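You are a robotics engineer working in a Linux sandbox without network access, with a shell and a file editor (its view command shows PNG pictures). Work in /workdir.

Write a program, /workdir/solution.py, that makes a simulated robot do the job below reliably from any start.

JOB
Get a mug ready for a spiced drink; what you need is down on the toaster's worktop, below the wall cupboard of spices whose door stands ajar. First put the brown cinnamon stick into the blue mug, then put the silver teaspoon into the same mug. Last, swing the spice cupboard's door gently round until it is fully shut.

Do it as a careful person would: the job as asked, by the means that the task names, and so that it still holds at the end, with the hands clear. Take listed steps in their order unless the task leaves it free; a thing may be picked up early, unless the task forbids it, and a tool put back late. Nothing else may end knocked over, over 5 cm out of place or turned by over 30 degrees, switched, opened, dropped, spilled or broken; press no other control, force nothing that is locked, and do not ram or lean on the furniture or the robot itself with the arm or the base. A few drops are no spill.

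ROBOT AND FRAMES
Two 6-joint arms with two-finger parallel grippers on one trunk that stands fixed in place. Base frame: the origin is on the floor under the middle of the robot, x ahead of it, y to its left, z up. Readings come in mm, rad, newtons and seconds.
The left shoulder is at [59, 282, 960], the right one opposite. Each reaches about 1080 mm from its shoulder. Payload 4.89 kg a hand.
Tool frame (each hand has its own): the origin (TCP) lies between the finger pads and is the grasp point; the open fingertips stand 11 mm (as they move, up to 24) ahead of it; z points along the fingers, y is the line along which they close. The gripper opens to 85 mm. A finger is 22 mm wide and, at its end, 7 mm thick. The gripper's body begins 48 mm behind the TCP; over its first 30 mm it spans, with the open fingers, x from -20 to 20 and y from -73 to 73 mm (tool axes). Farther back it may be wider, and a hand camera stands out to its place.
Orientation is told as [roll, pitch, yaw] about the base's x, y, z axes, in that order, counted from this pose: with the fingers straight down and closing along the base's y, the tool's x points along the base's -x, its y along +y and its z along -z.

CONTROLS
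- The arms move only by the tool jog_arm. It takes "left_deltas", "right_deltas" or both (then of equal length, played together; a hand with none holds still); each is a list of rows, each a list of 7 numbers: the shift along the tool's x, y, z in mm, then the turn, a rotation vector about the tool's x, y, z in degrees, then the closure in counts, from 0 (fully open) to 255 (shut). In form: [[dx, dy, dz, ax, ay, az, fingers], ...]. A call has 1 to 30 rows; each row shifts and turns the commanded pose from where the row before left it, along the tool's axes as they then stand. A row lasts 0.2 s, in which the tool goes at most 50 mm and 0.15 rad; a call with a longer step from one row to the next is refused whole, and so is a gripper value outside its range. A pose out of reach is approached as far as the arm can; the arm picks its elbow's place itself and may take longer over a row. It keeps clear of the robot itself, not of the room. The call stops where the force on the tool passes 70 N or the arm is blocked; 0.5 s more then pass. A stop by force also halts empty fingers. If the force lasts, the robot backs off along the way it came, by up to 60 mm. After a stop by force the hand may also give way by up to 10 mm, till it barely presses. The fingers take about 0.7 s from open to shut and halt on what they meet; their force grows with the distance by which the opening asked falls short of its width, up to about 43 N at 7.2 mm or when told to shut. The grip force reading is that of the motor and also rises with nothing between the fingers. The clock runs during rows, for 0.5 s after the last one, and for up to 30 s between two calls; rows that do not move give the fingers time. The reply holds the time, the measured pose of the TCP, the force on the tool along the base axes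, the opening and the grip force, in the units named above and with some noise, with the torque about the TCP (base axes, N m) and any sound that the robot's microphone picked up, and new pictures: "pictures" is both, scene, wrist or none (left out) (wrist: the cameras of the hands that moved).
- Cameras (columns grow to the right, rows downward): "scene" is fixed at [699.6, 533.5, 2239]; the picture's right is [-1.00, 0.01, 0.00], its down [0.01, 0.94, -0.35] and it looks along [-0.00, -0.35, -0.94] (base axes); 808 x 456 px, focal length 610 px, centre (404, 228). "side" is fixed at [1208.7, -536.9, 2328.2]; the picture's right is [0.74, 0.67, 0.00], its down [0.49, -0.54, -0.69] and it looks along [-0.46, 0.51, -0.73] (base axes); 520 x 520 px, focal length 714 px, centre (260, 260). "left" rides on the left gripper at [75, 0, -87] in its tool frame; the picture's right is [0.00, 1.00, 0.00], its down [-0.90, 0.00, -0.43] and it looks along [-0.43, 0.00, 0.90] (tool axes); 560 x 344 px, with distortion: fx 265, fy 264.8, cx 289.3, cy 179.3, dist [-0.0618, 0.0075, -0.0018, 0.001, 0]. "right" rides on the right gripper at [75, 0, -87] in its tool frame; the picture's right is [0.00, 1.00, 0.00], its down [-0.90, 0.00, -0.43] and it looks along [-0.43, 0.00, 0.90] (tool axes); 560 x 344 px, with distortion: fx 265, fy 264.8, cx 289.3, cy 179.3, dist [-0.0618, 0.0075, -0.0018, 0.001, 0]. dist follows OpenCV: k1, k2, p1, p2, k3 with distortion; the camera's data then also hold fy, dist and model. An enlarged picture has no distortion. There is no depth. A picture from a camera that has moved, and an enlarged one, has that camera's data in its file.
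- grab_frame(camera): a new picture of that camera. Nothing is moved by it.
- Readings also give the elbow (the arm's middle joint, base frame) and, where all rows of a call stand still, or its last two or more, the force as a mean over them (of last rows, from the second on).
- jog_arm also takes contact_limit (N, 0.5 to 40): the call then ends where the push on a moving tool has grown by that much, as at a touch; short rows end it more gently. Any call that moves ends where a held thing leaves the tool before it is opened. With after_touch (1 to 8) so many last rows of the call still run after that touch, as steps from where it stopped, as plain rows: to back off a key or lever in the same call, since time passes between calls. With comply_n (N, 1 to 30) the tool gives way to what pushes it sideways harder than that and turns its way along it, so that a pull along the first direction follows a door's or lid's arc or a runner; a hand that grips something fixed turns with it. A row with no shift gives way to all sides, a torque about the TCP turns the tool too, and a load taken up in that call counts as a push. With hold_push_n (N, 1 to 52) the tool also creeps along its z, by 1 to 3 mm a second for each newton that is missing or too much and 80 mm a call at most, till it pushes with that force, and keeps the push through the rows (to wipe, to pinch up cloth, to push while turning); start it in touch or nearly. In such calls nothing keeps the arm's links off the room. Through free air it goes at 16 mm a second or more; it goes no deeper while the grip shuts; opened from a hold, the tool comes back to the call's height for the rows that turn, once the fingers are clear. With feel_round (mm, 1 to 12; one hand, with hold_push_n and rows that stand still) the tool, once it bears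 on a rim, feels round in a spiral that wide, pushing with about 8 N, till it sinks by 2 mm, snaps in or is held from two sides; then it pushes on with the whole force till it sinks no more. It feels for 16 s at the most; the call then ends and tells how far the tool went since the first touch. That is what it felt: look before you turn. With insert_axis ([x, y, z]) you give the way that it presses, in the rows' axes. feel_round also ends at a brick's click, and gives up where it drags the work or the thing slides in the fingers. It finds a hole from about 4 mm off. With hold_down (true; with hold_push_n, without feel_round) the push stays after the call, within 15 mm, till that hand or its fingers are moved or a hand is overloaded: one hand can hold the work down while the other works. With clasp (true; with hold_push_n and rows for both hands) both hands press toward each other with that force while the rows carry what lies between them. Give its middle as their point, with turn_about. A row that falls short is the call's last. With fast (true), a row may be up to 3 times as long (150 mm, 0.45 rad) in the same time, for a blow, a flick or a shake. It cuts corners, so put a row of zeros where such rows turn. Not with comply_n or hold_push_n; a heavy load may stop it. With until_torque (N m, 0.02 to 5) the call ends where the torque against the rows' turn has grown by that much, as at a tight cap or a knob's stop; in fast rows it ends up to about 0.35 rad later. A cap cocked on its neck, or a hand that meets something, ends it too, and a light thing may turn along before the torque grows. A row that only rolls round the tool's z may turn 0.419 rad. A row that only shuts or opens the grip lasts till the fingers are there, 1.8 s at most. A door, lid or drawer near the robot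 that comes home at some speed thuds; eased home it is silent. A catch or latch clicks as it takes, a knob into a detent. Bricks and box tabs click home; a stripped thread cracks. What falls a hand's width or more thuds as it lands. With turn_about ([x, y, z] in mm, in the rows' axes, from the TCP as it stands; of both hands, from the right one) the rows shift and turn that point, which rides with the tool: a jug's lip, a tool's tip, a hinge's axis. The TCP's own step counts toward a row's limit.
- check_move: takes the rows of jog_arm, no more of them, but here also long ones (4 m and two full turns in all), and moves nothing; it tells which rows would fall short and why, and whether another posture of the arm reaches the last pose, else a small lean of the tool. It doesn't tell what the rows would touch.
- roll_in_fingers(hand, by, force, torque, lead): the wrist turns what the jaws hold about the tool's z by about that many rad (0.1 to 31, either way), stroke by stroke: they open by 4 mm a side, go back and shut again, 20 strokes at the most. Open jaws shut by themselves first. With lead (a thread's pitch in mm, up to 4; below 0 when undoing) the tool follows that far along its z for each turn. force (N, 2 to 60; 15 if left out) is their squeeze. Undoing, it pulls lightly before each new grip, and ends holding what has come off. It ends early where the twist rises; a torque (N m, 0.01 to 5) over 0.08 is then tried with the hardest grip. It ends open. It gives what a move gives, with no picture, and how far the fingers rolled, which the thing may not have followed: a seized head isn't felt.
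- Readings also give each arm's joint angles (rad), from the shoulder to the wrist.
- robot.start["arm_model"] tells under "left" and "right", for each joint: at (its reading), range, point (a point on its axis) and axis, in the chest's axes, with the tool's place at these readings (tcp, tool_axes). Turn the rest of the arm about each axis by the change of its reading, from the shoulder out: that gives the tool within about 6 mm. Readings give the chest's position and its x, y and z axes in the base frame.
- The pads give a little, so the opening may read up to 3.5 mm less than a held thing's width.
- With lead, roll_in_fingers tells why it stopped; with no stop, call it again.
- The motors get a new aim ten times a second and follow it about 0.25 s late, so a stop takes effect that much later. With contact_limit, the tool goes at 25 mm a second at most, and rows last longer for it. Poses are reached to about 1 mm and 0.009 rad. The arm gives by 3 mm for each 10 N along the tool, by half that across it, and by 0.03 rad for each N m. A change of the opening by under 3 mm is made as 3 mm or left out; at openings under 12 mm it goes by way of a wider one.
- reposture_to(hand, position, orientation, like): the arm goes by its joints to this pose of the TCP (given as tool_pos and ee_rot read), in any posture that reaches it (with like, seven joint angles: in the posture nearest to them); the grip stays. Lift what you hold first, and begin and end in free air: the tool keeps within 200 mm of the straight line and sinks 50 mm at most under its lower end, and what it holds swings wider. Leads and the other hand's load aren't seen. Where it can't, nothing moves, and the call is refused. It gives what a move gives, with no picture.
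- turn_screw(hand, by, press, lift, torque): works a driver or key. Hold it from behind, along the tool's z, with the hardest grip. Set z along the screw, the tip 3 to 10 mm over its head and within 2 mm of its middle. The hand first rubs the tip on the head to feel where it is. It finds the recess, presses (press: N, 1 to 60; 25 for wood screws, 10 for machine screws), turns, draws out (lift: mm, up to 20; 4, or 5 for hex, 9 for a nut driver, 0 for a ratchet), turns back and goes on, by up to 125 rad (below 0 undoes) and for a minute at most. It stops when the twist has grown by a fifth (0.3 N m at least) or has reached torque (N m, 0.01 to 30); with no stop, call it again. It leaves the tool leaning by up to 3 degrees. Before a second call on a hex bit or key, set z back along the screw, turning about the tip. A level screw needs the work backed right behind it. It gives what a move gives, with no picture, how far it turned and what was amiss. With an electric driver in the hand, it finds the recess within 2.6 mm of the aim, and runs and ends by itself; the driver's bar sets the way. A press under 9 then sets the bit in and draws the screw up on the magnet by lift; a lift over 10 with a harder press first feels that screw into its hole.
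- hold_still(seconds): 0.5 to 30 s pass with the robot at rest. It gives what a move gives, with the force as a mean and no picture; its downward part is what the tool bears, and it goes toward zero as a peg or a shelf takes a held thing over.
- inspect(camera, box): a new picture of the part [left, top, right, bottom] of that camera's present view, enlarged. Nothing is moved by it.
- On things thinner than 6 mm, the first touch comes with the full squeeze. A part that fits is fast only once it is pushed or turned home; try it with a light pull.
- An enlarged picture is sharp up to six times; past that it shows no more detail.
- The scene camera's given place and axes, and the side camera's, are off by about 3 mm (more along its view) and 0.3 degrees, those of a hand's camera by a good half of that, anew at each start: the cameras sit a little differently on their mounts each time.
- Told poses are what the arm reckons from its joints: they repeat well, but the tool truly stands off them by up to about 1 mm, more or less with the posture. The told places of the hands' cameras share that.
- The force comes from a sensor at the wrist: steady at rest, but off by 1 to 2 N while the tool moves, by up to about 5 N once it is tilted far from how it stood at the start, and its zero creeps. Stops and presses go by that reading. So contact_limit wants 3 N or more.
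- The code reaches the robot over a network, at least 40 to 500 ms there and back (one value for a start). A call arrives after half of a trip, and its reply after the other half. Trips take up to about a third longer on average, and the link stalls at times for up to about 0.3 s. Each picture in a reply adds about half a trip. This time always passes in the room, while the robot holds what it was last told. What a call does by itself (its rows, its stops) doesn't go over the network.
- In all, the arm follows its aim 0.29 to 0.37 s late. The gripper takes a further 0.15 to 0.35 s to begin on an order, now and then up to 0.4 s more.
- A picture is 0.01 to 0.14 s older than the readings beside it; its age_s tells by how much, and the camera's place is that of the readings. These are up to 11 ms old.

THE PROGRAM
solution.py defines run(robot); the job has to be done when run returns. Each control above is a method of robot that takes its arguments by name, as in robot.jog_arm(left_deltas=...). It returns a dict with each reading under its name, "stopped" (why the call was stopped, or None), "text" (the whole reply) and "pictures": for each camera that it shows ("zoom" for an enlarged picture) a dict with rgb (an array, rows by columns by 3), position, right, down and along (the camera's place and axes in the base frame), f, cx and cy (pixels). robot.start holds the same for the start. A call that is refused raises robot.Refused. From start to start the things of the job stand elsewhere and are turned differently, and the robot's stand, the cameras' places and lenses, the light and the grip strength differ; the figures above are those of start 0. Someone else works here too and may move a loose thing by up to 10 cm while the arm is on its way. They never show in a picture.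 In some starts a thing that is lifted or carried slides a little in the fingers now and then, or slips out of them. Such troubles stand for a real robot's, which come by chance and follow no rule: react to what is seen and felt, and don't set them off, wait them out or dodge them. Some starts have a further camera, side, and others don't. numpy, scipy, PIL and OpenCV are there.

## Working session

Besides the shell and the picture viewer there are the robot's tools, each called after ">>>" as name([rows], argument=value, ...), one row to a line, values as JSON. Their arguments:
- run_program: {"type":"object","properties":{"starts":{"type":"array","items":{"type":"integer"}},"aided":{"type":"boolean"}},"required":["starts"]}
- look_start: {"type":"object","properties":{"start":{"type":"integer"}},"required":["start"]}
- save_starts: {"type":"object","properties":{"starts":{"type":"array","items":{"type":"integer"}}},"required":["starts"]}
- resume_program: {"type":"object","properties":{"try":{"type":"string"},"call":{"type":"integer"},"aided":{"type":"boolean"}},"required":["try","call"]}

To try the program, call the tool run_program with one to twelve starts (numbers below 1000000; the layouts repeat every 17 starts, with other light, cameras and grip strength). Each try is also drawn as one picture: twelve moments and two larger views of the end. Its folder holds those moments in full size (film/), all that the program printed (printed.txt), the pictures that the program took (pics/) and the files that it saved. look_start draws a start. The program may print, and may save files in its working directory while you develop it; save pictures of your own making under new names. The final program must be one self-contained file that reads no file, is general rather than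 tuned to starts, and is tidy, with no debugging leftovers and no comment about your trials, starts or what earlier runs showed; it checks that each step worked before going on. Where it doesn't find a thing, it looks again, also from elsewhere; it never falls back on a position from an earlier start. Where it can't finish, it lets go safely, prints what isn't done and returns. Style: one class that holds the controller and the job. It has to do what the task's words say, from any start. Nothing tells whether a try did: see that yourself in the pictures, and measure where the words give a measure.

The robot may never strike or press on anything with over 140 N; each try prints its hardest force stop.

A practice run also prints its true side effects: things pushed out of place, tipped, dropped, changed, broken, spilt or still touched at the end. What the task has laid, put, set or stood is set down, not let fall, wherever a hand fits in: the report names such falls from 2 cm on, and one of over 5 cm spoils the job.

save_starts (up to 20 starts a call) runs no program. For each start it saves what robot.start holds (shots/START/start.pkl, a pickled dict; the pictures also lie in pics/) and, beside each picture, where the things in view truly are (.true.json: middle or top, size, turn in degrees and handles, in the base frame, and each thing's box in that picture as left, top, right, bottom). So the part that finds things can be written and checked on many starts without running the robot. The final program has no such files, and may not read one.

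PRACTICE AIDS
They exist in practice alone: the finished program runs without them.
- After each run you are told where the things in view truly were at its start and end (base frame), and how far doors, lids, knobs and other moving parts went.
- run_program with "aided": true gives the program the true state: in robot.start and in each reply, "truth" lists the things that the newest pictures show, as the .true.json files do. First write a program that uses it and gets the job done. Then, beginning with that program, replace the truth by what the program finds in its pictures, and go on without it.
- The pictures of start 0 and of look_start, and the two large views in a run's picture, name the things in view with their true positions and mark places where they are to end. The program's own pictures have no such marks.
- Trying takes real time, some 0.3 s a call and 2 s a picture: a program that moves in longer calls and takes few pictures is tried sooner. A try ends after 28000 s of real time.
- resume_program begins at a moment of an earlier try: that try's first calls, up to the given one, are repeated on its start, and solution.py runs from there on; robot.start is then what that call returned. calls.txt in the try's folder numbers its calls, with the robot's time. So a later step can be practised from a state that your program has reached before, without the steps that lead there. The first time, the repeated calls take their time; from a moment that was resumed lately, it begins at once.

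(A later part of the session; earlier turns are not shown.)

>>> run_program(starts=[1700,1701,1702,1703,1704,1705,1706,1707,1708])

```text
start 1700: the program ran to its end; ended at 139 s after 44 calls; force stops 0; side effects: none; picture: runs/018_start1700/film.png
truly, at the start (base frame, mm): cinnamon stick middle [743.0, 391.0, 914.0], turned 142.0 degrees; tea mug top [632.0, 356.0, 916.0], turned -6.0 degrees; teaspoon middle [750.0, 197.0, 913.0], turned 33.0 degrees; spice cupboard door middle [891.0, 225.0, 1673.0], turned to 35.0 degrees (shut 0.0, open 100.0); blue mug middle [651.0, 354.0, 956.0], turned -6.0 degrees; cooker front right burner knob middle [471.0, 353.0, 818.0], turned to 0.0 degrees (shut 0.0, open 170.0); cooker back right burner knob middle [427.0, 397.0, 818.0], turned to -0.0 degrees (shut 0.0, open 170.0)
truly, at the end (base frame, mm): cinnamon stick middle [643.0, 355.0, 951.0], turned 174.0 degrees; teaspoon middle [649.0, 355.0, 976.0], turned -7.0 degrees; spice cupboard door middle [968.0, 361.0, 1673.0], turned to -0.0 degrees (shut 0.0, open 100.0); turmeric jar middle [905.0, 524.0, 1365.0], turned -68.0 degrees; cumin jar middle [947.0, 482.0, 1365.0], turned -45.0 degrees; oregano jar middle [987.0, 444.0, 1365.0], turned -33.0 degrees; cinnamon jar middle [1039.0, 413.0, 1365.0], turned -45.0 degrees; ginger jar middle [1068.0, 359.0, 1365.0], turned -32.0 degrees; sage jar middle [995.0, 452.0, 1619.0], turned -44.0 degrees; ginger jar middle [1110.0, 402.0, 1365.0], turned -29.0 degrees; thyme jar middle [1122.0, 336.0, 1365.0], turned -59.0 degrees; stock cubes box middle [1042.0, 397.0, 1617.0], turned -40.0 degrees; stock cubes box middle [1077.0, 432.0, 1617.0], turned -39.0 degrees; thyme jar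 middle [1163.0, 377.0, 1365.0], turned -67.0 degrees; chilli jar middle [1163.0, 298.0, 1365.0], turned -40.0 degrees; toaster lever middle [1018.0, 404.0, 1036.0], slid to -0.0 (shut 0.0, open 76.0)
truly, parts that move: spice cupboard door turns from 0 (shut) to 100 (open) degrees: 35 at the start, -0 to 35 on the way, -0 at the end; cooker front right burner knob turns from 0 (shut) to 170 (open) degrees: 0 at the start, 0 to 0 on the way, 0 at the end; cooker back right burner knob turns from 0 (shut) to 170 (open) degrees: -0 at the start, -0 to -0 on the way, -0 at the end; dishwasher power button slides from 0 (shut) to 2 (open) mm: -0 at the start, -0 to -0 on the way, -0 at the end; dishwasher program dial turns from 0 (shut) to 240 (open) degrees: 0 at the start, 0 to 0 on the way, 0 at the end; cooker back left burner knob turns from 0 (shut) to 170 (open) degrees: -0 at the start, -0 to -0 on the way, -0 at the end; cooker front left burner knob turns from 0 (shut) to 170 (open) degrees: 0 at the start, 0 to 0 on the way, 0 at the end; dishwasher start button slides from 0 (shut) to 2 (open) mm: -0 at the start, -0 to -0 on the way, -0 at the end

start 1701: the program ran to its end; ended at 148 s after 47 calls; force stops 0; side effects: none; picture: runs/018_start1701/film.png
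truly, at the start (base frame, mm): cinnamon stick middle [832.0, 102.0, 914.0], turned 38.0 degrees; tea mug top [728.0, 317.0, 916.0], turned 30.0 degrees; teaspoon middle [916.0, 168.0, 913.0], turned 102.0 degrees; spice cupboard door middle [891.0, 225.0, 1673.0], turned to 35.0 degrees (shut 0.0, open 100.0); blue mug middle [744.0, 327.0, 956.0], turned 30.0 degrees; cooker front right burner knob middle [471.0, 353.0, 818.0], turned to 0.0 degrees (shut 0.0, open 170.0); cooker back right burner knob middle [427.0, 397.0, 818.0], turned to -0.0 degrees (shut 0.0, open 170.0)
truly, at the end (base frame, mm): cinnamon stick middle [739.0, 315.0, 951.0], turned 155.0 degrees; tea mug top [728.0, 317.0, 916.0], turned 30.0 degrees; teaspoon middle [743.0, 315.0, 975.0], turned -10.0 degrees; spice cupboard door middle [968.0, 361.0, 1673.0], turned to -0.0 degrees (shut 0.0, open 100.0); oregano jar middle [987.0, 444.0, 1365.0], turned -33.0 degrees; cinnamon jar middle [1039.0, 413.0, 1365.0], turned -45.0 degrees; ginger jar middle [1068.0, 359.0, 1365.0], turned -32.0 degrees; thyme jar middle [1122.0, 336.0, 1365.0], turned -59.0 degrees; stock cubes box middle [1042.0, 397.0, 1617.0], turned -40.0 degrees; chilli jar middle [1163.0, 298.0, 1365.0], turned -40.0 degrees; toaster lever middle [1018.0, 404.0, 1036.0], slid to -0.0 (shut 0.0, open 76.0); blue mug middle [744.0, 327.0, 956.0], turned 30.0 degrees; chilli jar middle [1203.0, 339.0, 1365.0], turned -28.0 degrees; soy sauce bottle middle [1114.0, 360.0, 1664.0], turned -62.0 degrees
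truly, parts that move: spice cupboard door turns from 0 (shut) to 100 (open) degrees: 35 at the start, -0 to 35 on the way, -0 at the end; cooker front right burner knob turns from 0 (shut) to 170 (open) degrees: 0 at the start, 0 to 0 on the way, 0 at the end; cooker back right burner knob turns from 0 (shut) to 170 (open) degrees: -0 at the start, -0 to -0 on the way, -0 at the end; toaster lever slides from 0 (shut) to 76 (open) mm: -0 at the start, -0 to -0 on the way, -0 at the end; dishwasher program dial turns from 0 (shut) to 240 (open) degrees: 0 at the start, 0 to 0 on the way, 0 at the end; dishwasher power button slides from 0 (shut) to 2 (open) mm: -0 at the start, -0 to -0 on the way, -0 at the end; cooker back left burner knob turns from 0 (shut) to 170 (open) degrees: -0 at the start, -0 to -0 on the way, -0 at the end; dishwasher start button slides from 0 (shut) to 2 (open) mm: -0 at the start, -0 to -0 on the way, -0 at the end

start 1702: the program ran to its end; ended at 170 s after 50 calls; force stops 0; side effects: none; picture: runs/018_start1702/film.png
truly, at the start (base frame, mm): cinnamon stick middle [745.0, 133.0, 914.0], turned 22.0 degrees; tea mug top [795.0, 345.0, 916.0], turned -25.0 degrees; teaspoon middle [631.0, 234.0, 913.0], turned 126.0 degrees; spice cupboard door middle [891.0, 225.0, 1673.0], turned to 35.0 degrees (shut 0.0, open 100.0); blue mug middle [812.0, 337.0, 956.0], turned -25.0 degrees; cooker front right burner knob middle [471.0, 353.0, 818.0], turned to 0.0 degrees (shut 0.0, open 170.0); cooker back right burner knob middle [427.0, 397.0, 818.0], turned to -0.0 degrees (shut 0.0, open 170.0)
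truly, at the end (base frame, mm): cinnamon stick middle [806.0, 342.0, 952.0], turned 158.0 degrees; tea mug top [795.0, 345.0, 916.0], turned -25.0 degrees; teaspoon middle [808.0, 345.0, 975.0], turned -16.0 degrees; spice cupboard door middle [968.0, 361.0, 1673.0], turned to -0.0 degrees (shut 0.0, open 100.0); toaster lever middle [1018.0, 404.0, 1036.0], slid to -0.0 (shut 0.0, open 76.0); blue mug middle [812.0, 337.0, 956.0], turned -25.0 degrees
truly, parts that move: spice cupboard door turns from 0 (shut) to 100 (open) degrees: 35 at the start, -0 to 35 on the way, -0 at the end; cooker front right burner knob turns from 0 (shut) to 170 (open) degrees: 0 at the start, 0 to 0 on the way, 0 at the end; cooker back right burner knob turns from 0 (shut) to 170 (open) degrees: -0 at the start, -0 to -0 on the way, -0 at the end; toaster lever slides from 0 (shut) to 76 (open) mm: -0 at the start, -0 to -0 on the way, -0 at the end; dishwasher program dial turns from 0 (shut) to 240 (open) degrees: 0 at the start, 0 to 0 on the way, 0 at the end; dishwasher power button slides from 0 (shut) to 2 (open) mm: -0 at the start, -0 to -0 on the way, -0 at the end; dishwasher start button slides from 0 (shut) to 2 (open) mm: -0 at the start, -0 to -0 on the way, -0 at the end

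start 1703: the program ran to its end; ended at 239 s after 86 calls; force stops 0; side effects: none; picture: runs/018_start1703/film.png
truly, at the start (base frame, mm): cinnamon stick middle [815.0, 297.0, 914.0], turned 105.0 degrees; tea mug top [716.0, 438.0, 916.0], turned 4.0 degrees; teaspoon middle [912.0, 264.0, 913.0], turned 23.0 degrees; spice cupboard door middle [891.0, 225.0, 1673.0], turned to 35.0 degrees (shut 0.0, open 100.0); blue mug middle [734.0, 440.0, 956.0], turned 4.0 degrees; cooker front right burner knob middle [471.0, 353.0, 818.0], turned to 0.0 degrees (shut 0.0, open 170.0); cooker back right burner knob middle [427.0, 397.0, 818.0], turned to -0.0 degrees (shut 0.0, open 170.0)
truly, at the end (base frame, mm): cinnamon stick middle [726.0, 439.0, 950.0], turned -178.0 degrees; tea mug top [716.0, 438.0, 916.0], turned 4.0 degrees; teaspoon middle [728.0, 438.0, 974.0], turned 0.0 degrees; spice cupboard door middle [968.0, 361.0, 1673.0], turned to -0.0 degrees (shut 0.0, open 100.0); cumin jar middle [947.0, 482.0, 1365.0], turned -45.0 degrees; oregano jar middle [987.0, 444.0, 1365.0], turned -33.0 degrees; cinnamon jar middle [1039.0, 413.0, 1365.0], turned -45.0 degrees; ginger jar middle [1068.0, 359.0, 1365.0], turned -32.0 degrees; thyme jar middle [1122.0, 336.0, 1365.0], turned -59.0 degrees; stock cubes box middle [1042.0, 397.0, 1617.0], turned -40.0 degrees; chilli jar middle [1163.0, 298.0, 1365.0], turned -40.0 degrees; toaster lever middle [1018.0, 404.0, 1036.0], slid to -0.0 (shut 0.0, open 76.0); chilli jar middle [1203.0, 339.0, 1365.0], turned -28.0 degrees; soy sauce bottle middle [1114.0, 360.0, 1664.0], turned -62.0 degrees; blue mug middle [734.0, 440.0, 956.0], turned 4.0 degrees
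truly, parts that move: spice cupboard door turns from 0 (shut) to 100 (open) degrees: 35 at the start, -0 to 35 on the way, -0 at the end; cooker front right burner knob turns from 0 (shut) to 170 (open) degrees: 0 at the start, 0 to 0 on the way, 0 at the end; cooker back right burner knob turns from 0 (shut) to 170 (open) degrees: -0 at the start, -0 to -0 on the way, -0 at the end; dishwasher program dial turns from 0 (shut) to 240 (open) degrees: 0 at the start, 0 to 0 on the way, 0 at the end; dishwasher power button slides from 0 (shut) to 2 (open) mm: -0 at the start, -0 to -0 on the way, -0 at the end; dishwasher start button slides from 0 (shut) to 2 (open) mm: -0 at the start, -0 to -0 on the way, -0 at the end; cooker back left burner knob turns from 0 (shut) to 170 (open) degrees: -0 at the start, -0 to -0 on the way, -0 at the end; toaster lever slides from 0 (shut) to 76 (open) mm: -0 at the start, -0 to -0 on the way, -0 at the end

start 1704: the program ran to its end; ended at 258 s after 94 calls; force stops 0; side effects: none; picture: runs/018_start1704/film.png
truly, at the start (base frame, mm): cinnamon stick middle [771.0, 145.0, 914.0], turned 54.0 degrees; tea mug top [544.0, 419.0, 916.0], turned -73.0 degrees; teaspoon middle [665.0, 238.0, 913.0], turned 28.0 degrees; spice cupboard door middle [820.0, 295.0, 1673.0], turned to 35.0 degrees (shut 0.0, open 100.0); blue mug middle [550.0, 401.0, 956.0], turned -73.0 degrees; cooker front right burner knob middle [400.0, 424.0, 818.0], turned to 0.0 degrees (shut 0.0, open 170.0)
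truly, at the end (base frame, mm): cinnamon stick middle [552.0, 420.0, 949.0], turned 177.0 degrees; tea mug top [544.0, 419.0, 916.0], turned -73.0 degrees; teaspoon middle [554.0, 426.0, 973.0], turned 37.0 degrees; spice cupboard door middle [897.0, 432.0, 1673.0], turned to -0.0 degrees (shut 0.0, open 100.0); turmeric jar middle [834.0, 594.0, 1365.0], turned -68.0 degrees; cumin jar middle [877.0, 553.0, 1365.0], turned -45.0 degrees; oregano jar middle [916.0, 515.0, 1365.0], turned -33.0 degrees; cinnamon jar middle [968.0, 483.0, 1365.0], turned -45.0 degrees; ginger jar middle [997.0, 430.0, 1365.0], turned -32.0 degrees; sage jar middle [924.0, 523.0, 1619.0], turned -44.0 degrees; ginger jar middle [1040.0, 472.0, 1365.0], turned -29.0 degrees; thyme jar middle [1051.0, 406.0, 1365.0], turned -59.0 degrees; stock cubes box middle [971.0, 468.0, 1617.0], turned -40.0 degrees; stock cubes box middle [1007.0, 503.0, 1617.0], turned -39.0 degrees; thyme jar middle [1092.0, 447.0, 1365.0], turned -67.0 degrees; chilli jar middle [1092.0, 369.0, 1365.0], turned -40.0 degrees
truly, parts that move: spice cupboard door turns from 0 (shut) to 100 (open) degrees: 35 at the start, -0 to 35 on the way, -0 at the end; cooker front right burner knob turns from 0 (shut) to 170 (open) degrees: 0 at the start, 0 to 0 on the way, 0 at the end; cooker back right burner knob turns from 0 (shut) to 170 (open) degrees: -0 at the start, -0 to -0 on the way, -0 at the end; dishwasher program dial turns from 0 (shut) to 240 (open) degrees: 0 at the start, 0 to 0 on the way, 0 at the end; cooker front left burner knob turns from 0 (shut) to 170 (open) degrees: 0 at the start, 0 to 0 on the way, 0 at the end; dishwasher start button slides from 0 (shut) to 2 (open) mm: -0 at the start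, -0 to -0 on the way, -0 at the end; toaster lever slides from 0 (shut) to 76 (open) mm: -0 at the start, -0 to -0 on the way, -0 at the end; toaster cancel button slides from 0 (shut) to 2 (open) mm: -0 at the start, -0 to -0 on the way, -0 at the end

start 1705: the program ran to its end; ended at 143 s after 45 calls; force stops 0; side effects: none; picture: runs/018_start1705/film.png
truly, at the start (base frame, mm): cinnamon stick middle [839.0, 60.0, 914.0], turned 71.0 degrees; tea mug top [607.0, 390.0, 916.0], turned 136.0 degrees; teaspoon middle [711.0, 205.0, 913.0], turned -135.0 degrees; spice cupboard door middle [855.0, 260.0, 1673.0], turned to 35.0 degrees (shut 0.0, open 100.0); blue mug middle [594.0, 403.0, 956.0], turned 136.0 degrees; cooker front right burner knob middle [435.0, 389.0, 818.0], turned to 0.0 degrees (shut 0.0, open 170.0)
truly, at the end (base frame, mm): cinnamon stick middle [608.0, 390.0, 941.0], turned -7.0 degrees; teaspoon middle [622.0, 389.0, 982.0], turned -3.0 degrees; spice cupboard door middle [933.0, 397.0, 1673.0], turned to -0.0 degrees (shut 0.0, open 100.0); toaster lever middle [982.0, 439.0, 1036.0], slid to -0.0 (shut 0.0, open 76.0); blue mug middle [594.0, 403.0, 956.0], turned 136.0 degrees
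truly, parts that move: spice cupboard door turns from 0 (shut) to 100 (open) degrees: 35 at the start, -0 to 35 on the way, -0 at the end; cooker front right burner knob turns from 0 (shut) to 170 (open) degrees: 0 at the start, 0 to 0 on the way, 0 at the end; dishwasher power button slides from 0 (shut) to 2 (open) mm: -0 at the start, -0 to -0 on the way, -0 at the end; dishwasher program dial turns from 0 (shut) to 240 (open) degrees: 0 at the start, 0 to 0 on the way, 0 at the end; cooker back right burner knob turns from 0 (shut) to 170 (open) degrees: -0 at the start, -0 to -0 on the way, -0 at the end; cooker back left burner knob turns from 0 (shut) to 170 (open) degrees: -0 at the start, -0 to -0 on the way, -0 at the end; toaster lever slides from 0 (shut) to 76 (open) mm: -0 at the start, -0 to -0 on the way, -0 at the end; cooker front left burner knob turns from 0 (shut) to 170 (open) degrees: 0 at the start, 0 to 0 on the way, 0 at the end

start 1706: the program ran to its end; ended at 204 s after 61 calls; force stops 0; side effects: none; picture: runs/018_start1706/film.png
truly, at the start (base frame, mm): cinnamon stick middle [727.0, 315.0, 914.0], turned -55.0 degrees; tea mug top [681.0, 452.0, 916.0], turned 27.0 degrees; teaspoon middle [777.0, 160.0, 913.0], turned -150.0 degrees; spice cupboard door middle [855.0, 260.0, 1673.0], turned to 35.0 degrees (shut 0.0, open 100.0); blue mug middle [698.0, 460.0, 956.0], turned 27.0 degrees; cooker front right burner knob middle [435.0, 389.0, 818.0], turned to 0.0 degrees (shut 0.0, open 170.0)
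truly, at the end (base frame, mm): cinnamon stick middle [681.0, 450.0, 941.0], turned -8.0 degrees; tea mug top [681.0, 452.0, 916.0], turned 27.0 degrees; teaspoon middle [695.0, 455.0, 982.0], turned 5.0 degrees; spice cupboard door middle [933.0, 397.0, 1673.0], turned to -0.0 degrees (shut 0.0, open 100.0); oregano jar middle [951.0, 479.0, 1365.0], turned -33.0 degrees; cinnamon jar middle [1003.0, 448.0, 1365.0], turned -45.0 degrees; ginger jar middle [1033.0, 395.0, 1365.0], turned -32.0 degrees; sage jar middle [960.0, 487.0, 1619.0], turned -44.0 degrees; thyme jar middle [1087.0, 371.0, 1365.0], turned -59.0 degrees; stock cubes box middle [1007.0, 432.0, 1617.0], turned -40.0 degrees; chilli jar middle [1127.0, 333.0, 1365.0], turned -40.0 degrees; blue mug middle [698.0, 460.0, 956.0], turned 27.0 degrees; toaster lever middle [982.0, 439.0, 1036.0], slid to -0.0 (shut 0.0, open 76.0)
truly, parts that move: spice cupboard door turns from 0 (shut) to 100 (open) degrees: 35 at the start, -0 to 35 on the way, -0 at the end; cooker front right burner knob turns from 0 (shut) to 170 (open) degrees: 0 at the start, 0 to 0 on the way, 0 at the end; dishwasher program dial turns from 0 (shut) to 240 (open) degrees: 0 at the start, 0 to 0 on the way, 0 at the end; dishwasher power button slides from 0 (shut) to 2 (open) mm: -0 at the start, -0 to -0 on the way, -0 at the end; cooker back right burner knob turns from 0 (shut) to 170 (open) degrees: -0 at the start, -0 to -0 on the way, -0 at the end; toaster lever slides from 0 (shut) to 76 (open) mm: -0 at the start, -0 to -0 on the way, -0 at the end; dishwasher start button slides from 0 (shut) to 2 (open) mm: -0 at the start, -0 to -0 on the way, -0 at the end; cooker back left burner knob turns from 0 (shut) to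 170 (open) degrees: -0 at the start, -0 to -0 on the way, -0 at the end

start 1707: the program ran to its end; ended at 226 s after 75 calls; force stops 0; side effects: none; picture: runs/018_start1707/film.png
truly, at the start (base frame, mm): cinnamon stick middle [844.0, 320.0, 914.0], turned -19.0 degrees; tea mug top [680.0, 433.0, 916.0], turned 176.0 degrees; teaspoon middle [796.0, 204.0, 913.0], turned 130.0 degrees; spice cupboard door middle [820.0, 295.0, 1673.0], turned to 35.0 degrees (shut 0.0, open 100.0); blue mug middle [661.0, 435.0, 956.0], turned 176.0 degrees; cooker front right burner knob middle [400.0, 424.0, 818.0], turned to 0.0 degrees (shut 0.0, open 170.0)
truly, at the end (base frame, mm): cinnamon stick middle [680.0, 435.0, 941.0], turned 162.0 degrees; teaspoon middle [694.0, 435.0, 982.0], turned 2.0 degrees; spice cupboard door middle [897.0, 432.0, 1673.0], turned to -0.0 degrees (shut 0.0, open 100.0); ginger jar middle [997.0, 430.0, 1365.0], turned -32.0 degrees; thyme jar middle [1051.0, 406.0, 1365.0], turned -59.0 degrees; chilli jar middle [1092.0, 369.0, 1365.0], turned -40.0 degrees; blue mug middle [661.0, 435.0, 956.0], turned 176.0 degrees; toaster lever middle [947.0, 474.0, 1036.0], slid to -0.0 (shut 0.0, open 76.0)
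truly, parts that move: spice cupboard door turns from 0 (shut) to 100 (open) degrees: 35 at the start, -0 to 35 on the way, -0 at the end; cooker front right burner knob turns from 0 (shut) to 170 (open) degrees: 0 at the start, 0 to 0 on the way, 0 at the end; toaster lever slides from 0 (shut) to 76 (open) mm: -0 at the start, -0 to -0 on the way, -0 at the end; dishwasher program dial turns from 0 (shut) to 240 (open) degrees: 0 at the start, 0 to 0 on the way, 0 at the end; toaster browning dial turns from 0 (shut) to 250 (open) degrees: 100 at the start, 100 to 100 on the way, 100 at the end; dishwasher start button slides from 0 (shut) to 2 (open) mm: -0 at the start, -0 to -0 on the way, -0 at the end

start 1708: the program ran to its end; ended at 186 s after 62 calls; force stops 0; side effects: none; picture: runs/018_start1708/film.png
truly, at the start (base frame, mm): cinnamon stick middle [603.0, 269.0, 914.0], turned 39.0 degrees; tea mug top [677.0, 494.0, 916.0], turned -176.0 degrees; teaspoon middle [760.0, 224.0, 913.0], turned -35.0 degrees; spice cupboard door middle [820.0, 295.0, 1673.0], turned to 35.0 degrees (shut 0.0, open 100.0); blue mug middle [658.0, 493.0, 956.0], turned -176.0 degrees; cooker front right burner knob middle [400.0, 424.0, 818.0], turned to 0.0 degrees (shut 0.0, open 170.0)
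truly, at the end (base frame, mm): cinnamon stick middle [686.0, 497.0, 950.0], turned -173.0 degrees; tea mug top [677.0, 494.0, 916.0], turned -177.0 degrees; teaspoon middle [688.0, 496.0, 973.0], turned 6.0 degrees; spice cupboard door middle [897.0, 432.0, 1673.0], turned to -0.0 degrees (shut 0.0, open 100.0); cumin jar middle [877.0, 553.0, 1365.0], turned -45.0 degrees; oregano jar middle [916.0, 515.0, 1365.0], turned -33.0 degrees; cinnamon jar middle [968.0, 483.0, 1365.0], turned -45.0 degrees; ginger jar middle [997.0, 430.0, 1365.0], turned -32.0 degrees; thyme jar middle [1051.0, 406.0, 1365.0], turned -59.0 degrees; stock cubes box middle [971.0, 468.0, 1617.0], turned -40.0 degrees; chilli jar middle [1092.0, 369.0, 1365.0], turned -40.0 degrees; blue mug middle [658.0, 493.0, 956.0], turned -177.0 degrees; soy sauce bottle middle [1044.0, 431.0, 1664.0], turned -62.0 degrees
truly, parts that move: spice cupboard door turns from 0 (shut) to 100 (open) degrees: 35 at the start, -0 to 35 on the way, -0 at the end; cooker front right burner knob turns from 0 (shut) to 170 (open) degrees: 0 at the start, 0 to 0 on the way, 0 at the end; toaster lever slides from 0 (shut) to 76 (open) mm: -0 at the start, -0 to -0 on the way, -0 at the end; dishwasher program dial turns from 0 (shut) to 240 (open) degrees: 0 at the start, 0 to 0 on the way, 0 at the end; dishwasher start button slides from 0 (shut) to 2 (open) mm: -0 at the start, -0 to -0 on the way, -0 at the end; toaster browning dial turns from 0 (shut) to 250 (open) degrees: 100 at the start, 100 to 100 on the way, 100 at the end; cooker back right burner knob turns from 0 (shut) to 170 (open) degrees: -0 at the start, -0 to -0 on the way, -0 at the end; cooker front left burner knob turns from 0 (shut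) to 170 (open) degrees: 0 at the start, 0 to 0 on the way, 0 at the end
```

```bash
cd /workdir && ls runs/018_start1704 runs/018_start1704/pics | head -30; cut -c1-220 runs/018_start1704/calls.txt | head -24
```

```text
runs/018_start1704:
calls.txt
film
film.png
pics
printed.txt
solution.py

runs/018_start1704/pics:
000_left.json
000_left.png
000_right.json
000_right.png
000_scene.json
000_scene.png
000_side.json
000_side.png
002_left.json
002_left.png
005_left.json
005_left.png
007_left.json
007_left.png
010_left.json
010_left.png
021_left.json
021_left.png
024_left.json
024_left.png
027_left.json
1 4.8 s jog_arm
2 4.8 s grab_frame
3 9.5 s jog_arm
4 9.5 s grab_frame
5 13.2 s jog_arm
6 13.2 s grab_frame
7 21.0 s jog_arm
8 21.1 s grab_frame
9 22.8 s jog_arm
10 24.9 s jog_arm
11 28.3 s jog_arm
12 30.4 s jog_arm
13 33.0 s jog_arm
14 38.4 s jog_arm
15 43.6 s jog_arm
16 43.7 s grab_frame
17 48.7 s jog_arm
18 48.7 s grab_frame
19 53.7 s jog_arm
20 53.8 s grab_frame
21 60.8 s jog_arm
22 60.9 s grab_frame
23 62.5 s jog_arm
24 64.8 s jog_arm
```

>>> run_program(starts=[1709,1710,1711,1712,1713,1714,1715,1716])

```text
start 1709: the program ran to its end; ended at 0 s after 1 calls; force stops 0; side effects: none; picture: runs/019_start1709/film.png
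truly, at the start (base frame, mm): cinnamon stick middle [959.0, 71.0, 914.0], turned 25.0 degrees; tea mug top [824.0, 290.0, 916.0], turned 67.0 degrees; teaspoon middle [715.0, 194.0, 913.0], turned 12.0 degrees; spice cupboard door middle [891.0, 225.0, 1673.0], turned to 35.0 degrees (shut 0.0, open 100.0); cooker front right burner knob middle [471.0, 353.0, 818.0], turned to 0.0 degrees (shut 0.0, open 170.0); blue mug middle [832.0, 307.0, 956.0], turned 67.0 degrees; cooker back right burner knob middle [427.0, 397.0, 818.0], turned to -0.0 degrees (shut 0.0, open 170.0)
truly, at the end (base frame, mm): cinnamon stick middle [959.0, 71.0, 914.0], turned 25.0 degrees; tea mug top [824.0, 290.0, 916.0], turned 67.0 degrees; teaspoon middle [715.0, 194.0, 913.0], turned 12.0 degrees; spice cupboard door middle [891.0, 225.0, 1673.0], turned to 35.0 degrees (shut 0.0, open 100.0); cooker front right burner knob middle [471.0, 353.0, 818.0], turned to 0.0 degrees (shut 0.0, open 170.0); blue mug middle [832.0, 307.0, 956.0], turned 67.0 degrees; cooker back right burner knob middle [427.0, 397.0, 818.0], turned to -0.0 degrees (shut 0.0, open 170.0)
truly, parts that move: spice cupboard door turns from 0 (shut) to 100 (open) degrees: 35 at the start, 35 to 35 on the way, 35 at the end; cooker front right burner knob turns from 0 (shut) to 170 (open) degrees: 0 at the start, 0 to 0 on the way, 0 at the end; cooker back right burner knob turns from 0 (shut) to 170 (open) degrees: -0 at the start, -0 to -0 on the way, -0 at the end
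Not done: put the cinnamon stick into the blue mug; put the teaspoon into the blue mug; shut the spice cupboard's door. Reason: -1 is not a number from 0 to 255.

start 1710: the program ran to its end; ended at 184 s after 62 calls; force stops 0; side effects: none; picture: runs/019_start1710/film.png
truly, at the start (base frame, mm): cinnamon stick middle [675.0, 231.0, 914.0], turned 65.0 degrees; tea mug top [675.0, 350.0, 916.0], turned -129.0 degrees; teaspoon middle [878.0, 227.0, 913.0], turned 27.0 degrees; spice cupboard door middle [855.0, 260.0, 1673.0], turned to 35.0 degrees (shut 0.0, open 100.0); blue mug middle [664.0, 336.0, 956.0], turned -129.0 degrees; cooker front right burner knob middle [435.0, 389.0, 818.0], turned to 0.0 degrees (shut 0.0, open 170.0)
truly, at the end (base frame, mm): cinnamon stick middle [688.0, 351.0, 951.0], turned 172.0 degrees; tea mug top [675.0, 350.0, 916.0], turned -129.0 degrees; teaspoon middle [689.0, 349.0, 974.0], turned -5.0 degrees; spice cupboard door middle [933.0, 397.0, 1673.0], turned to -0.0 degrees (shut 0.0, open 100.0); turmeric jar middle [870.0, 559.0, 1365.0], turned -68.0 degrees; cumin jar middle [912.0, 517.0, 1365.0], turned -45.0 degrees; oregano jar middle [951.0, 479.0, 1365.0], turned -33.0 degrees; cinnamon jar middle [1003.0, 448.0, 1365.0], turned -45.0 degrees; ginger jar middle [1033.0, 395.0, 1365.0], turned -32.0 degrees; sage jar middle [960.0, 487.0, 1619.0], turned -44.0 degrees; ginger jar middle [1075.0, 437.0, 1365.0], turned -29.0 degrees; thyme jar middle [1087.0, 371.0, 1365.0], turned -59.0 degrees; stock cubes box middle [1007.0, 432.0, 1617.0], turned -40.0 degrees; stock cubes box middle [1042.0, 468.0, 1617.0], turned -39.0 degrees; thyme jar middle [1128.0, 412.0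, 1365.0], turned -67.0 degrees; chilli jar middle [1127.0, 333.0, 1365.0], turned -40.0 degrees
truly, parts that move: spice cupboard door turns from 0 (shut) to 100 (open) degrees: 35 at the start, -0 to 35 on the way, -0 at the end; cooker front right burner knob turns from 0 (shut) to 170 (open) degrees: 0 at the start, 0 to 0 on the way, 0 at the end; dishwasher program dial turns from 0 (shut) to 240 (open) degrees: 0 at the start, 0 to 0 on the way, 0 at the end; dishwasher power button slides from 0 (shut) to 2 (open) mm: -0 at the start, -0 to -0 on the way, -0 at the end; cooker back right burner knob turns from 0 (shut) to 170 (open) degrees: -0 at the start, -0 to -0 on the way, -0 at the end; cooker back left burner knob turns from 0 (shut) to 170 (open) degrees: -0 at the start, -0 to -0 on the way, -0 at the end; dishwasher start button slides from 0 (shut) to 2 (open) mm: -0 at the start, -0 to -0 on the way, -0 at the end; cooker front left burner knob turns from 0 (shut) to 170 (open) degrees: 0 at the start, 0 to 0 on the way, 0 at the end

start 1711: the program ran to its end; ended at 175 s after 53 calls; force stops 0; side effects: none; picture: runs/019_start1711/film.png
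truly, at the start (base frame, mm): cinnamon stick middle [723.0, 305.0, 914.0], turned 165.0 degrees; tea mug top [640.0, 523.0, 916.0], turned 6.0 degrees; teaspoon middle [848.0, 141.0, 913.0], turned -104.0 degrees; spice cupboard door middle [820.0, 295.0, 1673.0], turned to 35.0 degrees (shut 0.0, open 100.0); blue mug middle [658.0, 524.0, 956.0], turned 6.0 degrees; cooker front right burner knob middle [400.0, 424.0, 818.0], turned to 0.0 degrees (shut 0.0, open 170.0)
truly, at the end (base frame, mm): cinnamon stick middle [656.0, 525.0, 953.0], turned 8.0 degrees; tea mug top [640.0, 523.0, 916.0], turned 6.0 degrees; teaspoon middle [657.0, 523.0, 979.0], turned 7.0 degrees; spice cupboard door middle [897.0, 432.0, 1673.0], turned to -0.0 degrees (shut 0.0, open 100.0); toaster lever middle [947.0, 474.0, 1036.0], slid to -0.0 (shut 0.0, open 76.0); blue mug middle [658.0, 524.0, 956.0], turned 6.0 degrees
truly, parts that move: spice cupboard door turns from 0 (shut) to 100 (open) degrees: 35 at the start, -0 to 35 on the way, -0 at the end; cooker front right burner knob turns from 0 (shut) to 170 (open) degrees: 0 at the start, 0 to 0 on the way, 0 at the end; toaster lever slides from 0 (shut) to 76 (open) mm: -0 at the start, -0 to -0 on the way, -0 at the end; cooker back right burner knob turns from 0 (shut) to 170 (open) degrees: -0 at the start, -0 to -0 on the way, -0 at the end; dishwasher program dial turns from 0 (shut) to 240 (open) degrees: 0 at the start, 0 to 0 on the way, 0 at the end; dishwasher start button slides from 0 (shut) to 2 (open) mm: -0 at the start, -0 to -0 on the way, -0 at the end; toaster browning dial turns from 0 (shut) to 250 (open) degrees: 100 at the start, 100 to 100 on the way, 100 at the end; cooker back left burner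 knob turns from 0 (shut) to 170 (open) degrees: -0 at the start, -0 to -0 on the way, -0 at the end

start 1712: the program ran to its end; ended at 10 s after 9 calls; force stops 0; side effects: none; picture: runs/019_start1712/film.png
truly, at the start (base frame, mm): cinnamon stick middle [579.0, 295.0, 914.0], turned -34.0 degrees; tea mug top [713.0, 349.0, 916.0], turned -42.0 degrees; teaspoon middle [833.0, 236.0, 913.0], turned 71.0 degrees; spice cupboard door middle [820.0, 295.0, 1673.0], turned to 35.0 degrees (shut 0.0, open 100.0); blue mug middle [727.0, 336.0, 956.0], turned -42.0 degrees; cooker front right burner knob middle [400.0, 424.0, 818.0], turned to 0.0 degrees (shut 0.0, open 170.0)
truly, at the end (base frame, mm): cinnamon stick middle [579.0, 295.0, 914.0], turned -34.0 degrees; tea mug top [713.0, 349.0, 916.0], turned -42.0 degrees; teaspoon middle [833.0, 236.0, 913.0], turned 71.0 degrees; spice cupboard door middle [820.0, 295.0, 1673.0], turned to 35.0 degrees (shut 0.0, open 100.0); blue mug middle [727.0, 336.0, 956.0], turned -42.0 degrees; cooker front right burner knob middle [400.0, 424.0, 818.0], turned to 0.0 degrees (shut 0.0, open 170.0)
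truly, parts that move: spice cupboard door turns from 0 (shut) to 100 (open) degrees: 35 at the start, 35 to 35 on the way, 35 at the end; cooker front right burner knob turns from 0 (shut) to 170 (open) degrees: 0 at the start, 0 to 0 on the way, 0 at the end
Not done: put the cinnamon stick into the blue mug; put the teaspoon into the blue mug; shut the spice cupboard's door. Reason: the worktop or the cupboard's door is not in sight.

start 1713: the program ran to its end; ended at 137 s after 48 calls; force stops 0; side effects: none; picture: runs/019_start1713/film.png
truly, at the start (base frame, mm): cinnamon stick middle [790.0, 226.0, 914.0], turned -67.0 degrees; teaspoon middle [677.0, 275.0, 913.0], turned 51.0 degrees; spice cupboard door middle [855.0, 260.0, 1673.0], turned to 35.0 degrees (shut 0.0, open 100.0); blue mug middle [712.0, 461.0, 956.0], turned 142.0 degrees; cooker front right burner knob middle [435.0, 389.0, 818.0], turned to 0.0 degrees (shut 0.0, open 170.0)
truly, at the end (base frame, mm): cinnamon stick middle [727.0, 450.0, 941.0], turned 178.0 degrees; teaspoon middle [741.0, 450.0, 982.0], turned 2.0 degrees; spice cupboard door middle [933.0, 397.0, 1673.0], turned to -0.0 degrees (shut 0.0, open 100.0); cumin jar middle [912.0, 517.0, 1365.0], turned -45.0 degrees; oregano jar middle [951.0, 479.0, 1365.0], turned -33.0 degrees; cinnamon jar middle [1003.0, 448.0, 1365.0], turned -45.0 degrees; ginger jar middle [1033.0, 395.0, 1365.0], turned -32.0 degrees; sage jar middle [960.0, 487.0, 1619.0], turned -44.0 degrees; ginger jar middle [1075.0, 437.0, 1365.0], turned -29.0 degrees; thyme jar middle [1087.0, 371.0, 1365.0], turned -59.0 degrees; stock cubes box middle [1007.0, 432.0, 1617.0], turned -40.0 degrees; stock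 cubes box middle [1042.0, 468.0, 1617.0], turned -39.0 degrees; thyme jar middle [1128.0, 412.0, 1365.0], turned -67.0 degrees; chilli jar middle [1127.0, 333.0, 1365.0], turned -40.0 degrees; blue mug middle [712.0, 461.0, 956.0], turned 142.0 degrees; toaster lever middle [982.0, 439.0, 1036.0], slid to -0.0 (shut 0.0, open 76.0)
truly, parts that move: spice cupboard door turns from 0 (shut) to 100 (open) degrees: 35 at the start, -0 to 35 on the way, -0 at the end; cooker front right burner knob turns from 0 (shut) to 170 (open) degrees: 0 at the start, 0 to 0 on the way, 0 at the end; dishwasher program dial turns from 0 (shut) to 240 (open) degrees: 0 at the start, 0 to 0 on the way, 0 at the end; dishwasher power button slides from 0 (shut) to 2 (open) mm: -0 at the start, -0 to -0 on the way, -0 at the end; cooker back right burner knob turns from 0 (shut) to 170 (open) degrees: -0 at the start, -0 to -0 on the way, -0 at the end; dishwasher start button slides from 0 (shut) to 2 (open) mm: -0 at the start, -0 to -0 on the way, -0 at the end; cooker back left burner knob turns from 0 (shut) to 170 (open) degrees: -0 at the start, -0 to -0 on the way, -0 at the end; toaster lever slides from 0 (shut) to 76 (open) mm: -0 at the start, -0 to -0 on the way, -0 at the end

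start 1714: the program ran to its end; ended at 196 s after 66 calls; force stops 0; side effects: none; picture: runs/019_start1714/film.png
truly, at the start (base frame, mm): cinnamon stick middle [737.0, 420.0, 914.0], turned -158.0 degrees; tea mug top [676.0, 225.0, 916.0], turned 156.0 degrees; teaspoon middle [844.0, 144.0, 913.0], turned -24.0 degrees; spice cupboard door middle [820.0, 295.0, 1673.0], turned to 35.0 degrees (shut 0.0, open 100.0); blue mug middle [659.0, 232.0, 956.0], turned 156.0 degrees; cooker front right burner knob middle [400.0, 424.0, 818.0], turned to 0.0 degrees (shut 0.0, open 170.0)
truly, at the end (base frame, mm): cinnamon stick middle [676.0, 225.0, 941.0], turned 0.0 degrees; tea mug top [676.0, 225.0, 916.0], turned 156.0 degrees; teaspoon middle [692.0, 223.0, 982.0], turned -7.0 degrees; spice cupboard door middle [897.0, 432.0, 1673.0], turned to -0.0 degrees (shut 0.0, open 100.0); ginger jar middle [997.0, 430.0, 1365.0], turned -32.0 degrees; thyme jar middle [1051.0, 406.0, 1365.0], turned -59.0 degrees; stock cubes box middle [971.0, 468.0, 1617.0], turned -40.0 degrees; chilli jar middle [1092.0, 369.0, 1365.0], turned -40.0 degrees; toaster lever middle [947.0, 474.0, 1036.0], slid to -0.0 (shut 0.0, open 76.0); soy sauce bottle middle [1044.0, 431.0, 1664.0], turned -62.0 degrees
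truly, parts that move: spice cupboard door turns from 0 (shut) to 100 (open) degrees: 35 at the start, -0 to 35 on the way, -0 at the end; cooker front right burner knob turns from 0 (shut) to 170 (open) degrees: 0 at the start, 0 to 0 on the way, 0 at the end; dishwasher program dial turns from 0 (shut) to 240 (open) degrees: 0 at the start, 0 to 0 on the way, 0 at the end; dishwasher start button slides from 0 (shut) to 2 (open) mm: -0 at the start, -0 to -0 on the way, -0 at the end; toaster lever slides from 0 (shut) to 76 (open) mm: -0 at the start, -0 to -0 on the way, -0 at the end; cooker front left burner knob turns from 0 (shut) to 170 (open) degrees: 0 at the start, 0 to 0 on the way, 0 at the end

start 1715: the program ran to its end; ended at 140 s after 46 calls; force stops 0; side effects: none; picture: runs/019_start1715/film.png
truly, at the start (base frame, mm): cinnamon stick middle [815.0, 209.0, 914.0], turned -50.0 degrees; tea mug top [764.0, 422.0, 916.0], turned 133.0 degrees; teaspoon middle [693.0, 245.0, 913.0], turned -104.0 degrees; spice cupboard door middle [855.0, 260.0, 1673.0], turned to 35.0 degrees (shut 0.0, open 100.0); blue mug middle [752.0, 436.0, 956.0], turned 133.0 degrees; cooker front right burner knob middle [435.0, 389.0, 818.0], turned to 0.0 degrees (shut 0.0, open 170.0)
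truly, at the end (base frame, mm): cinnamon stick middle [765.0, 421.0, 941.0], turned 176.0 degrees; teaspoon middle [779.0, 423.0, 982.0], turned -1.0 degrees; spice cupboard door middle [933.0, 397.0, 1673.0], turned to -0.0 degrees (shut 0.0, open 100.0); cumin jar middle [912.0, 517.0, 1365.0], turned -45.0 degrees; oregano jar middle [951.0, 479.0, 1365.0], turned -33.0 degrees; cinnamon jar middle [1003.0, 448.0, 1365.0], turned -45.0 degrees; ginger jar middle [1033.0, 395.0, 1365.0], turned -32.0 degrees; sage jar middle [960.0, 487.0, 1619.0], turned -44.0 degrees; ginger jar middle [1075.0, 437.0, 1365.0], turned -29.0 degrees; thyme jar middle [1087.0, 371.0, 1365.0], turned -59.0 degrees; stock cubes box middle [1007.0, 432.0, 1617.0], turned -40.0 degrees; thyme jar middle [1128.0, 412.0, 1365.0], turned -67.0 degrees; chilli jar middle [1127.0, 333.0, 1365.0], turned -40.0 degrees; blue mug middle [752.0, 436.0, 956.0], turned 133.0 degrees; toaster lever middle [982.0, 439.0, 1036.0], slid to -0.0 (shut 0.0, open 76.0)
truly, parts that move: spice cupboard door turns from 0 (shut) to 100 (open) degrees: 35 at the start, -0 to 35 on the way, -0 at the end; cooker front right burner knob turns from 0 (shut) to 170 (open) degrees: 0 at the start, 0 to 0 on the way, 0 at the end; toaster lever slides from 0 (shut) to 76 (open) mm: -0 at the start, -0 to -0 on the way, -0 at the end; dishwasher start button slides from 0 (shut) to 2 (open) mm: -0 at the start, -0 to -0 on the way, -0 at the end; dishwasher program dial turns from 0 (shut) to 240 (open) degrees: 0 at the start, 0 to 0 on the way, 0 at the end; dishwasher power button slides from 0 (shut) to 2 (open) mm: -0 at the start, -0 to -0 on the way, -0 at the end; toaster cancel button slides from 0 (shut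) to 2 (open) mm: -0 at the start, -0 to -0 on the way, -0 at the end; cooker back right burner knob turns from 0 (shut) to 170 (open) degrees: -0 at the start, -0 to -0 on the way, -0 at the end

start 1716: the program ran to its end; ended at 211 s after 76 calls; force stops 0; side effects: none; picture: runs/019_start1716/film.png
truly, at the start (base frame, mm): cinnamon stick middle [817.0, 195.0, 914.0], turned 160.0 degrees; tea mug top [773.0, 416.0, 916.0], turned -56.0 degrees; teaspoon middle [675.0, 358.0, 913.0], turned -18.0 degrees; spice cupboard door middle [855.0, 260.0, 1673.0], turned to 35.0 degrees (shut 0.0, open 100.0); blue mug middle [783.0, 401.0, 956.0], turned -56.0 degrees; cooker front right burner knob middle [435.0, 389.0, 818.0], turned to 0.0 degrees (shut 0.0, open 170.0)
truly, at the end (base frame, mm): cinnamon stick middle [786.0, 416.0, 951.0], turned 0.0 degrees; teaspoon middle [786.0, 416.0, 974.0], turned 0.0 degrees; spice cupboard door middle [933.0, 397.0, 1673.0], turned to -0.0 degrees (shut 0.0, open 100.0); cumin jar middle [912.0, 517.0, 1365.0], turned -45.0 degrees; oregano jar middle [951.0, 479.0, 1365.0], turned -33.0 degrees; cinnamon jar middle [1003.0, 448.0, 1365.0], turned -45.0 degrees; ginger jar middle [1033.0, 395.0, 1365.0], turned -32.0 degrees; sage jar middle [960.0, 487.0, 1619.0], turned -44.0 degrees; ginger jar middle [1075.0, 437.0, 1365.0], turned -29.0 degrees; thyme jar middle [1087.0, 371.0, 1365.0], turned -59.0 degrees; stock cubes box middle [1007.0, 432.0, 1617.0], turned -40.0 degrees; stock cubes box middle [1042.0, 468.0, 1617.0], turned -39.0 degrees; thyme jar middle [1128.0, 412.0, 1365.0], turned -67.0 degrees; chilli jar middle [1127.0, 333.0, 1365.0], turned -40.0 degrees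; blue mug middle [783.0, 401.0, 956.0], turned -56.0 degrees; toaster lever middle [982.0, 439.0, 1036.0], slid to -0.0 (shut 0.0, open 76.0)
truly, parts that move: spice cupboard door turns from 0 (shut) to 100 (open) degrees: 35 at the start, -0 to 35 on the way, -0 at the end; cooker front right burner knob turns from 0 (shut) to 170 (open) degrees: 0 at the start, 0 to 0 on the way, 0 at the end; toaster lever slides from 0 (shut) to 76 (open) mm: -0 at the start, -0 to -0 on the way, -0 at the end; dishwasher program dial turns from 0 (shut) to 240 (open) degrees: 0 at the start, 0 to 0 on the way, 0 at the end; dishwasher power button slides from 0 (shut) to 2 (open) mm: -0 at the start, -0 to -0 on the way, -0 at the end; dishwasher start button slides from 0 (shut) to 2 (open) mm: -0 at the start, -0 to -0 on the way, -0 at the end
```

>>> save_starts(starts=[1709,1712,2000,2001,2002,2003,2004,2005,2006,2007,2008,2009,2010,2011,2012,2013,2014,2015,2016,2017])

```text
shots/1709: start.pkl, pics/000_scene.true.json, pics/000_right.true.json, pics/000_left.true.json, pics/000_side.true.json
shots/1712: start.pkl, pics/000_scene.true.json, pics/000_right.true.json, pics/000_left.true.json, pics/000_side.true.json
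shots/2000: start.pkl, pics/000_scene.true.json, pics/000_right.true.json, pics/000_left.true.json, pics/000_side.true.json
shots/2001: start.pkl, pics/000_scene.true.json, pics/000_right.true.json, pics/000_left.true.json, pics/000_side.true.json
shots/2002: start.pkl, pics/000_scene.true.json, pics/000_right.true.json, pics/000_left.true.json, pics/000_side.true.json
shots/2003: start.pkl, pics/000_scene.true.json, pics/000_right.true.json, pics/000_left.true.json, pics/000_side.true.json
shots/2004: start.pkl, pics/000_scene.true.json, pics/000_right.true.json, pics/000_left.true.json, pics/000_side.true.json
shots/2005: start.pkl, pics/000_scene.true.json, pics/000_right.true.json, pics/000_left.true.json, pics/000_side.true.json
shots/2006: start.pkl, pics/000_scene.true.json, pics/000_right.true.json, pics/000_left.true.json, pics/000_side.true.json
shots/2007: start.pkl, pics/000_scene.true.json, pics/000_right.true.json, pics/000_left.true.json, pics/000_side.true.json
shots/2008: start.pkl, pics/000_scene.true.json, pics/000_right.true.json, pics/000_left.true.json, pics/000_side.true.json
shots/2009: start.pkl, pics/000_scene.true.json, pics/000_right.true.json, pics/000_left.true.json, pics/000_side.true.json
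shots/2010: start.pkl, pics/000_scene.true.json, pics/000_right.true.json, pics/000_left.true.json, pics/000_side.true.json
shots/2011: start.pkl, pics/000_scene.true.json, pics/000_right.true.json, pics/000_left.true.json, pics/000_side.true.json
shots/2012: start.pkl, pics/000_scene.true.json, pics/000_right.true.json, pics/000_left.true.json, pics/000_side.true.json
shots/2013: start.pkl, pics/000_scene.true.json, pics/000_right.true.json, pics/000_left.true.json, pics/000_side.true.json
shots/2014: start.pkl, pics/000_scene.true.json, pics/000_right.true.json, pics/000_left.true.json, pics/000_side.true.json
shots/2015: start.pkl, pics/000_scene.true.json, pics/000_right.true.json, pics/000_left.true.json, pics/000_side.true.json
shots/2016: start.pkl, pics/000_scene.true.json, pics/000_right.true.json, pics/000_left.true.json, pics/000_side.true.json
shots/2017: start.pkl, pics/000_scene.true.json, pics/000_right.true.json, pics/000_left.true.json, pics/000_side.true.json
```

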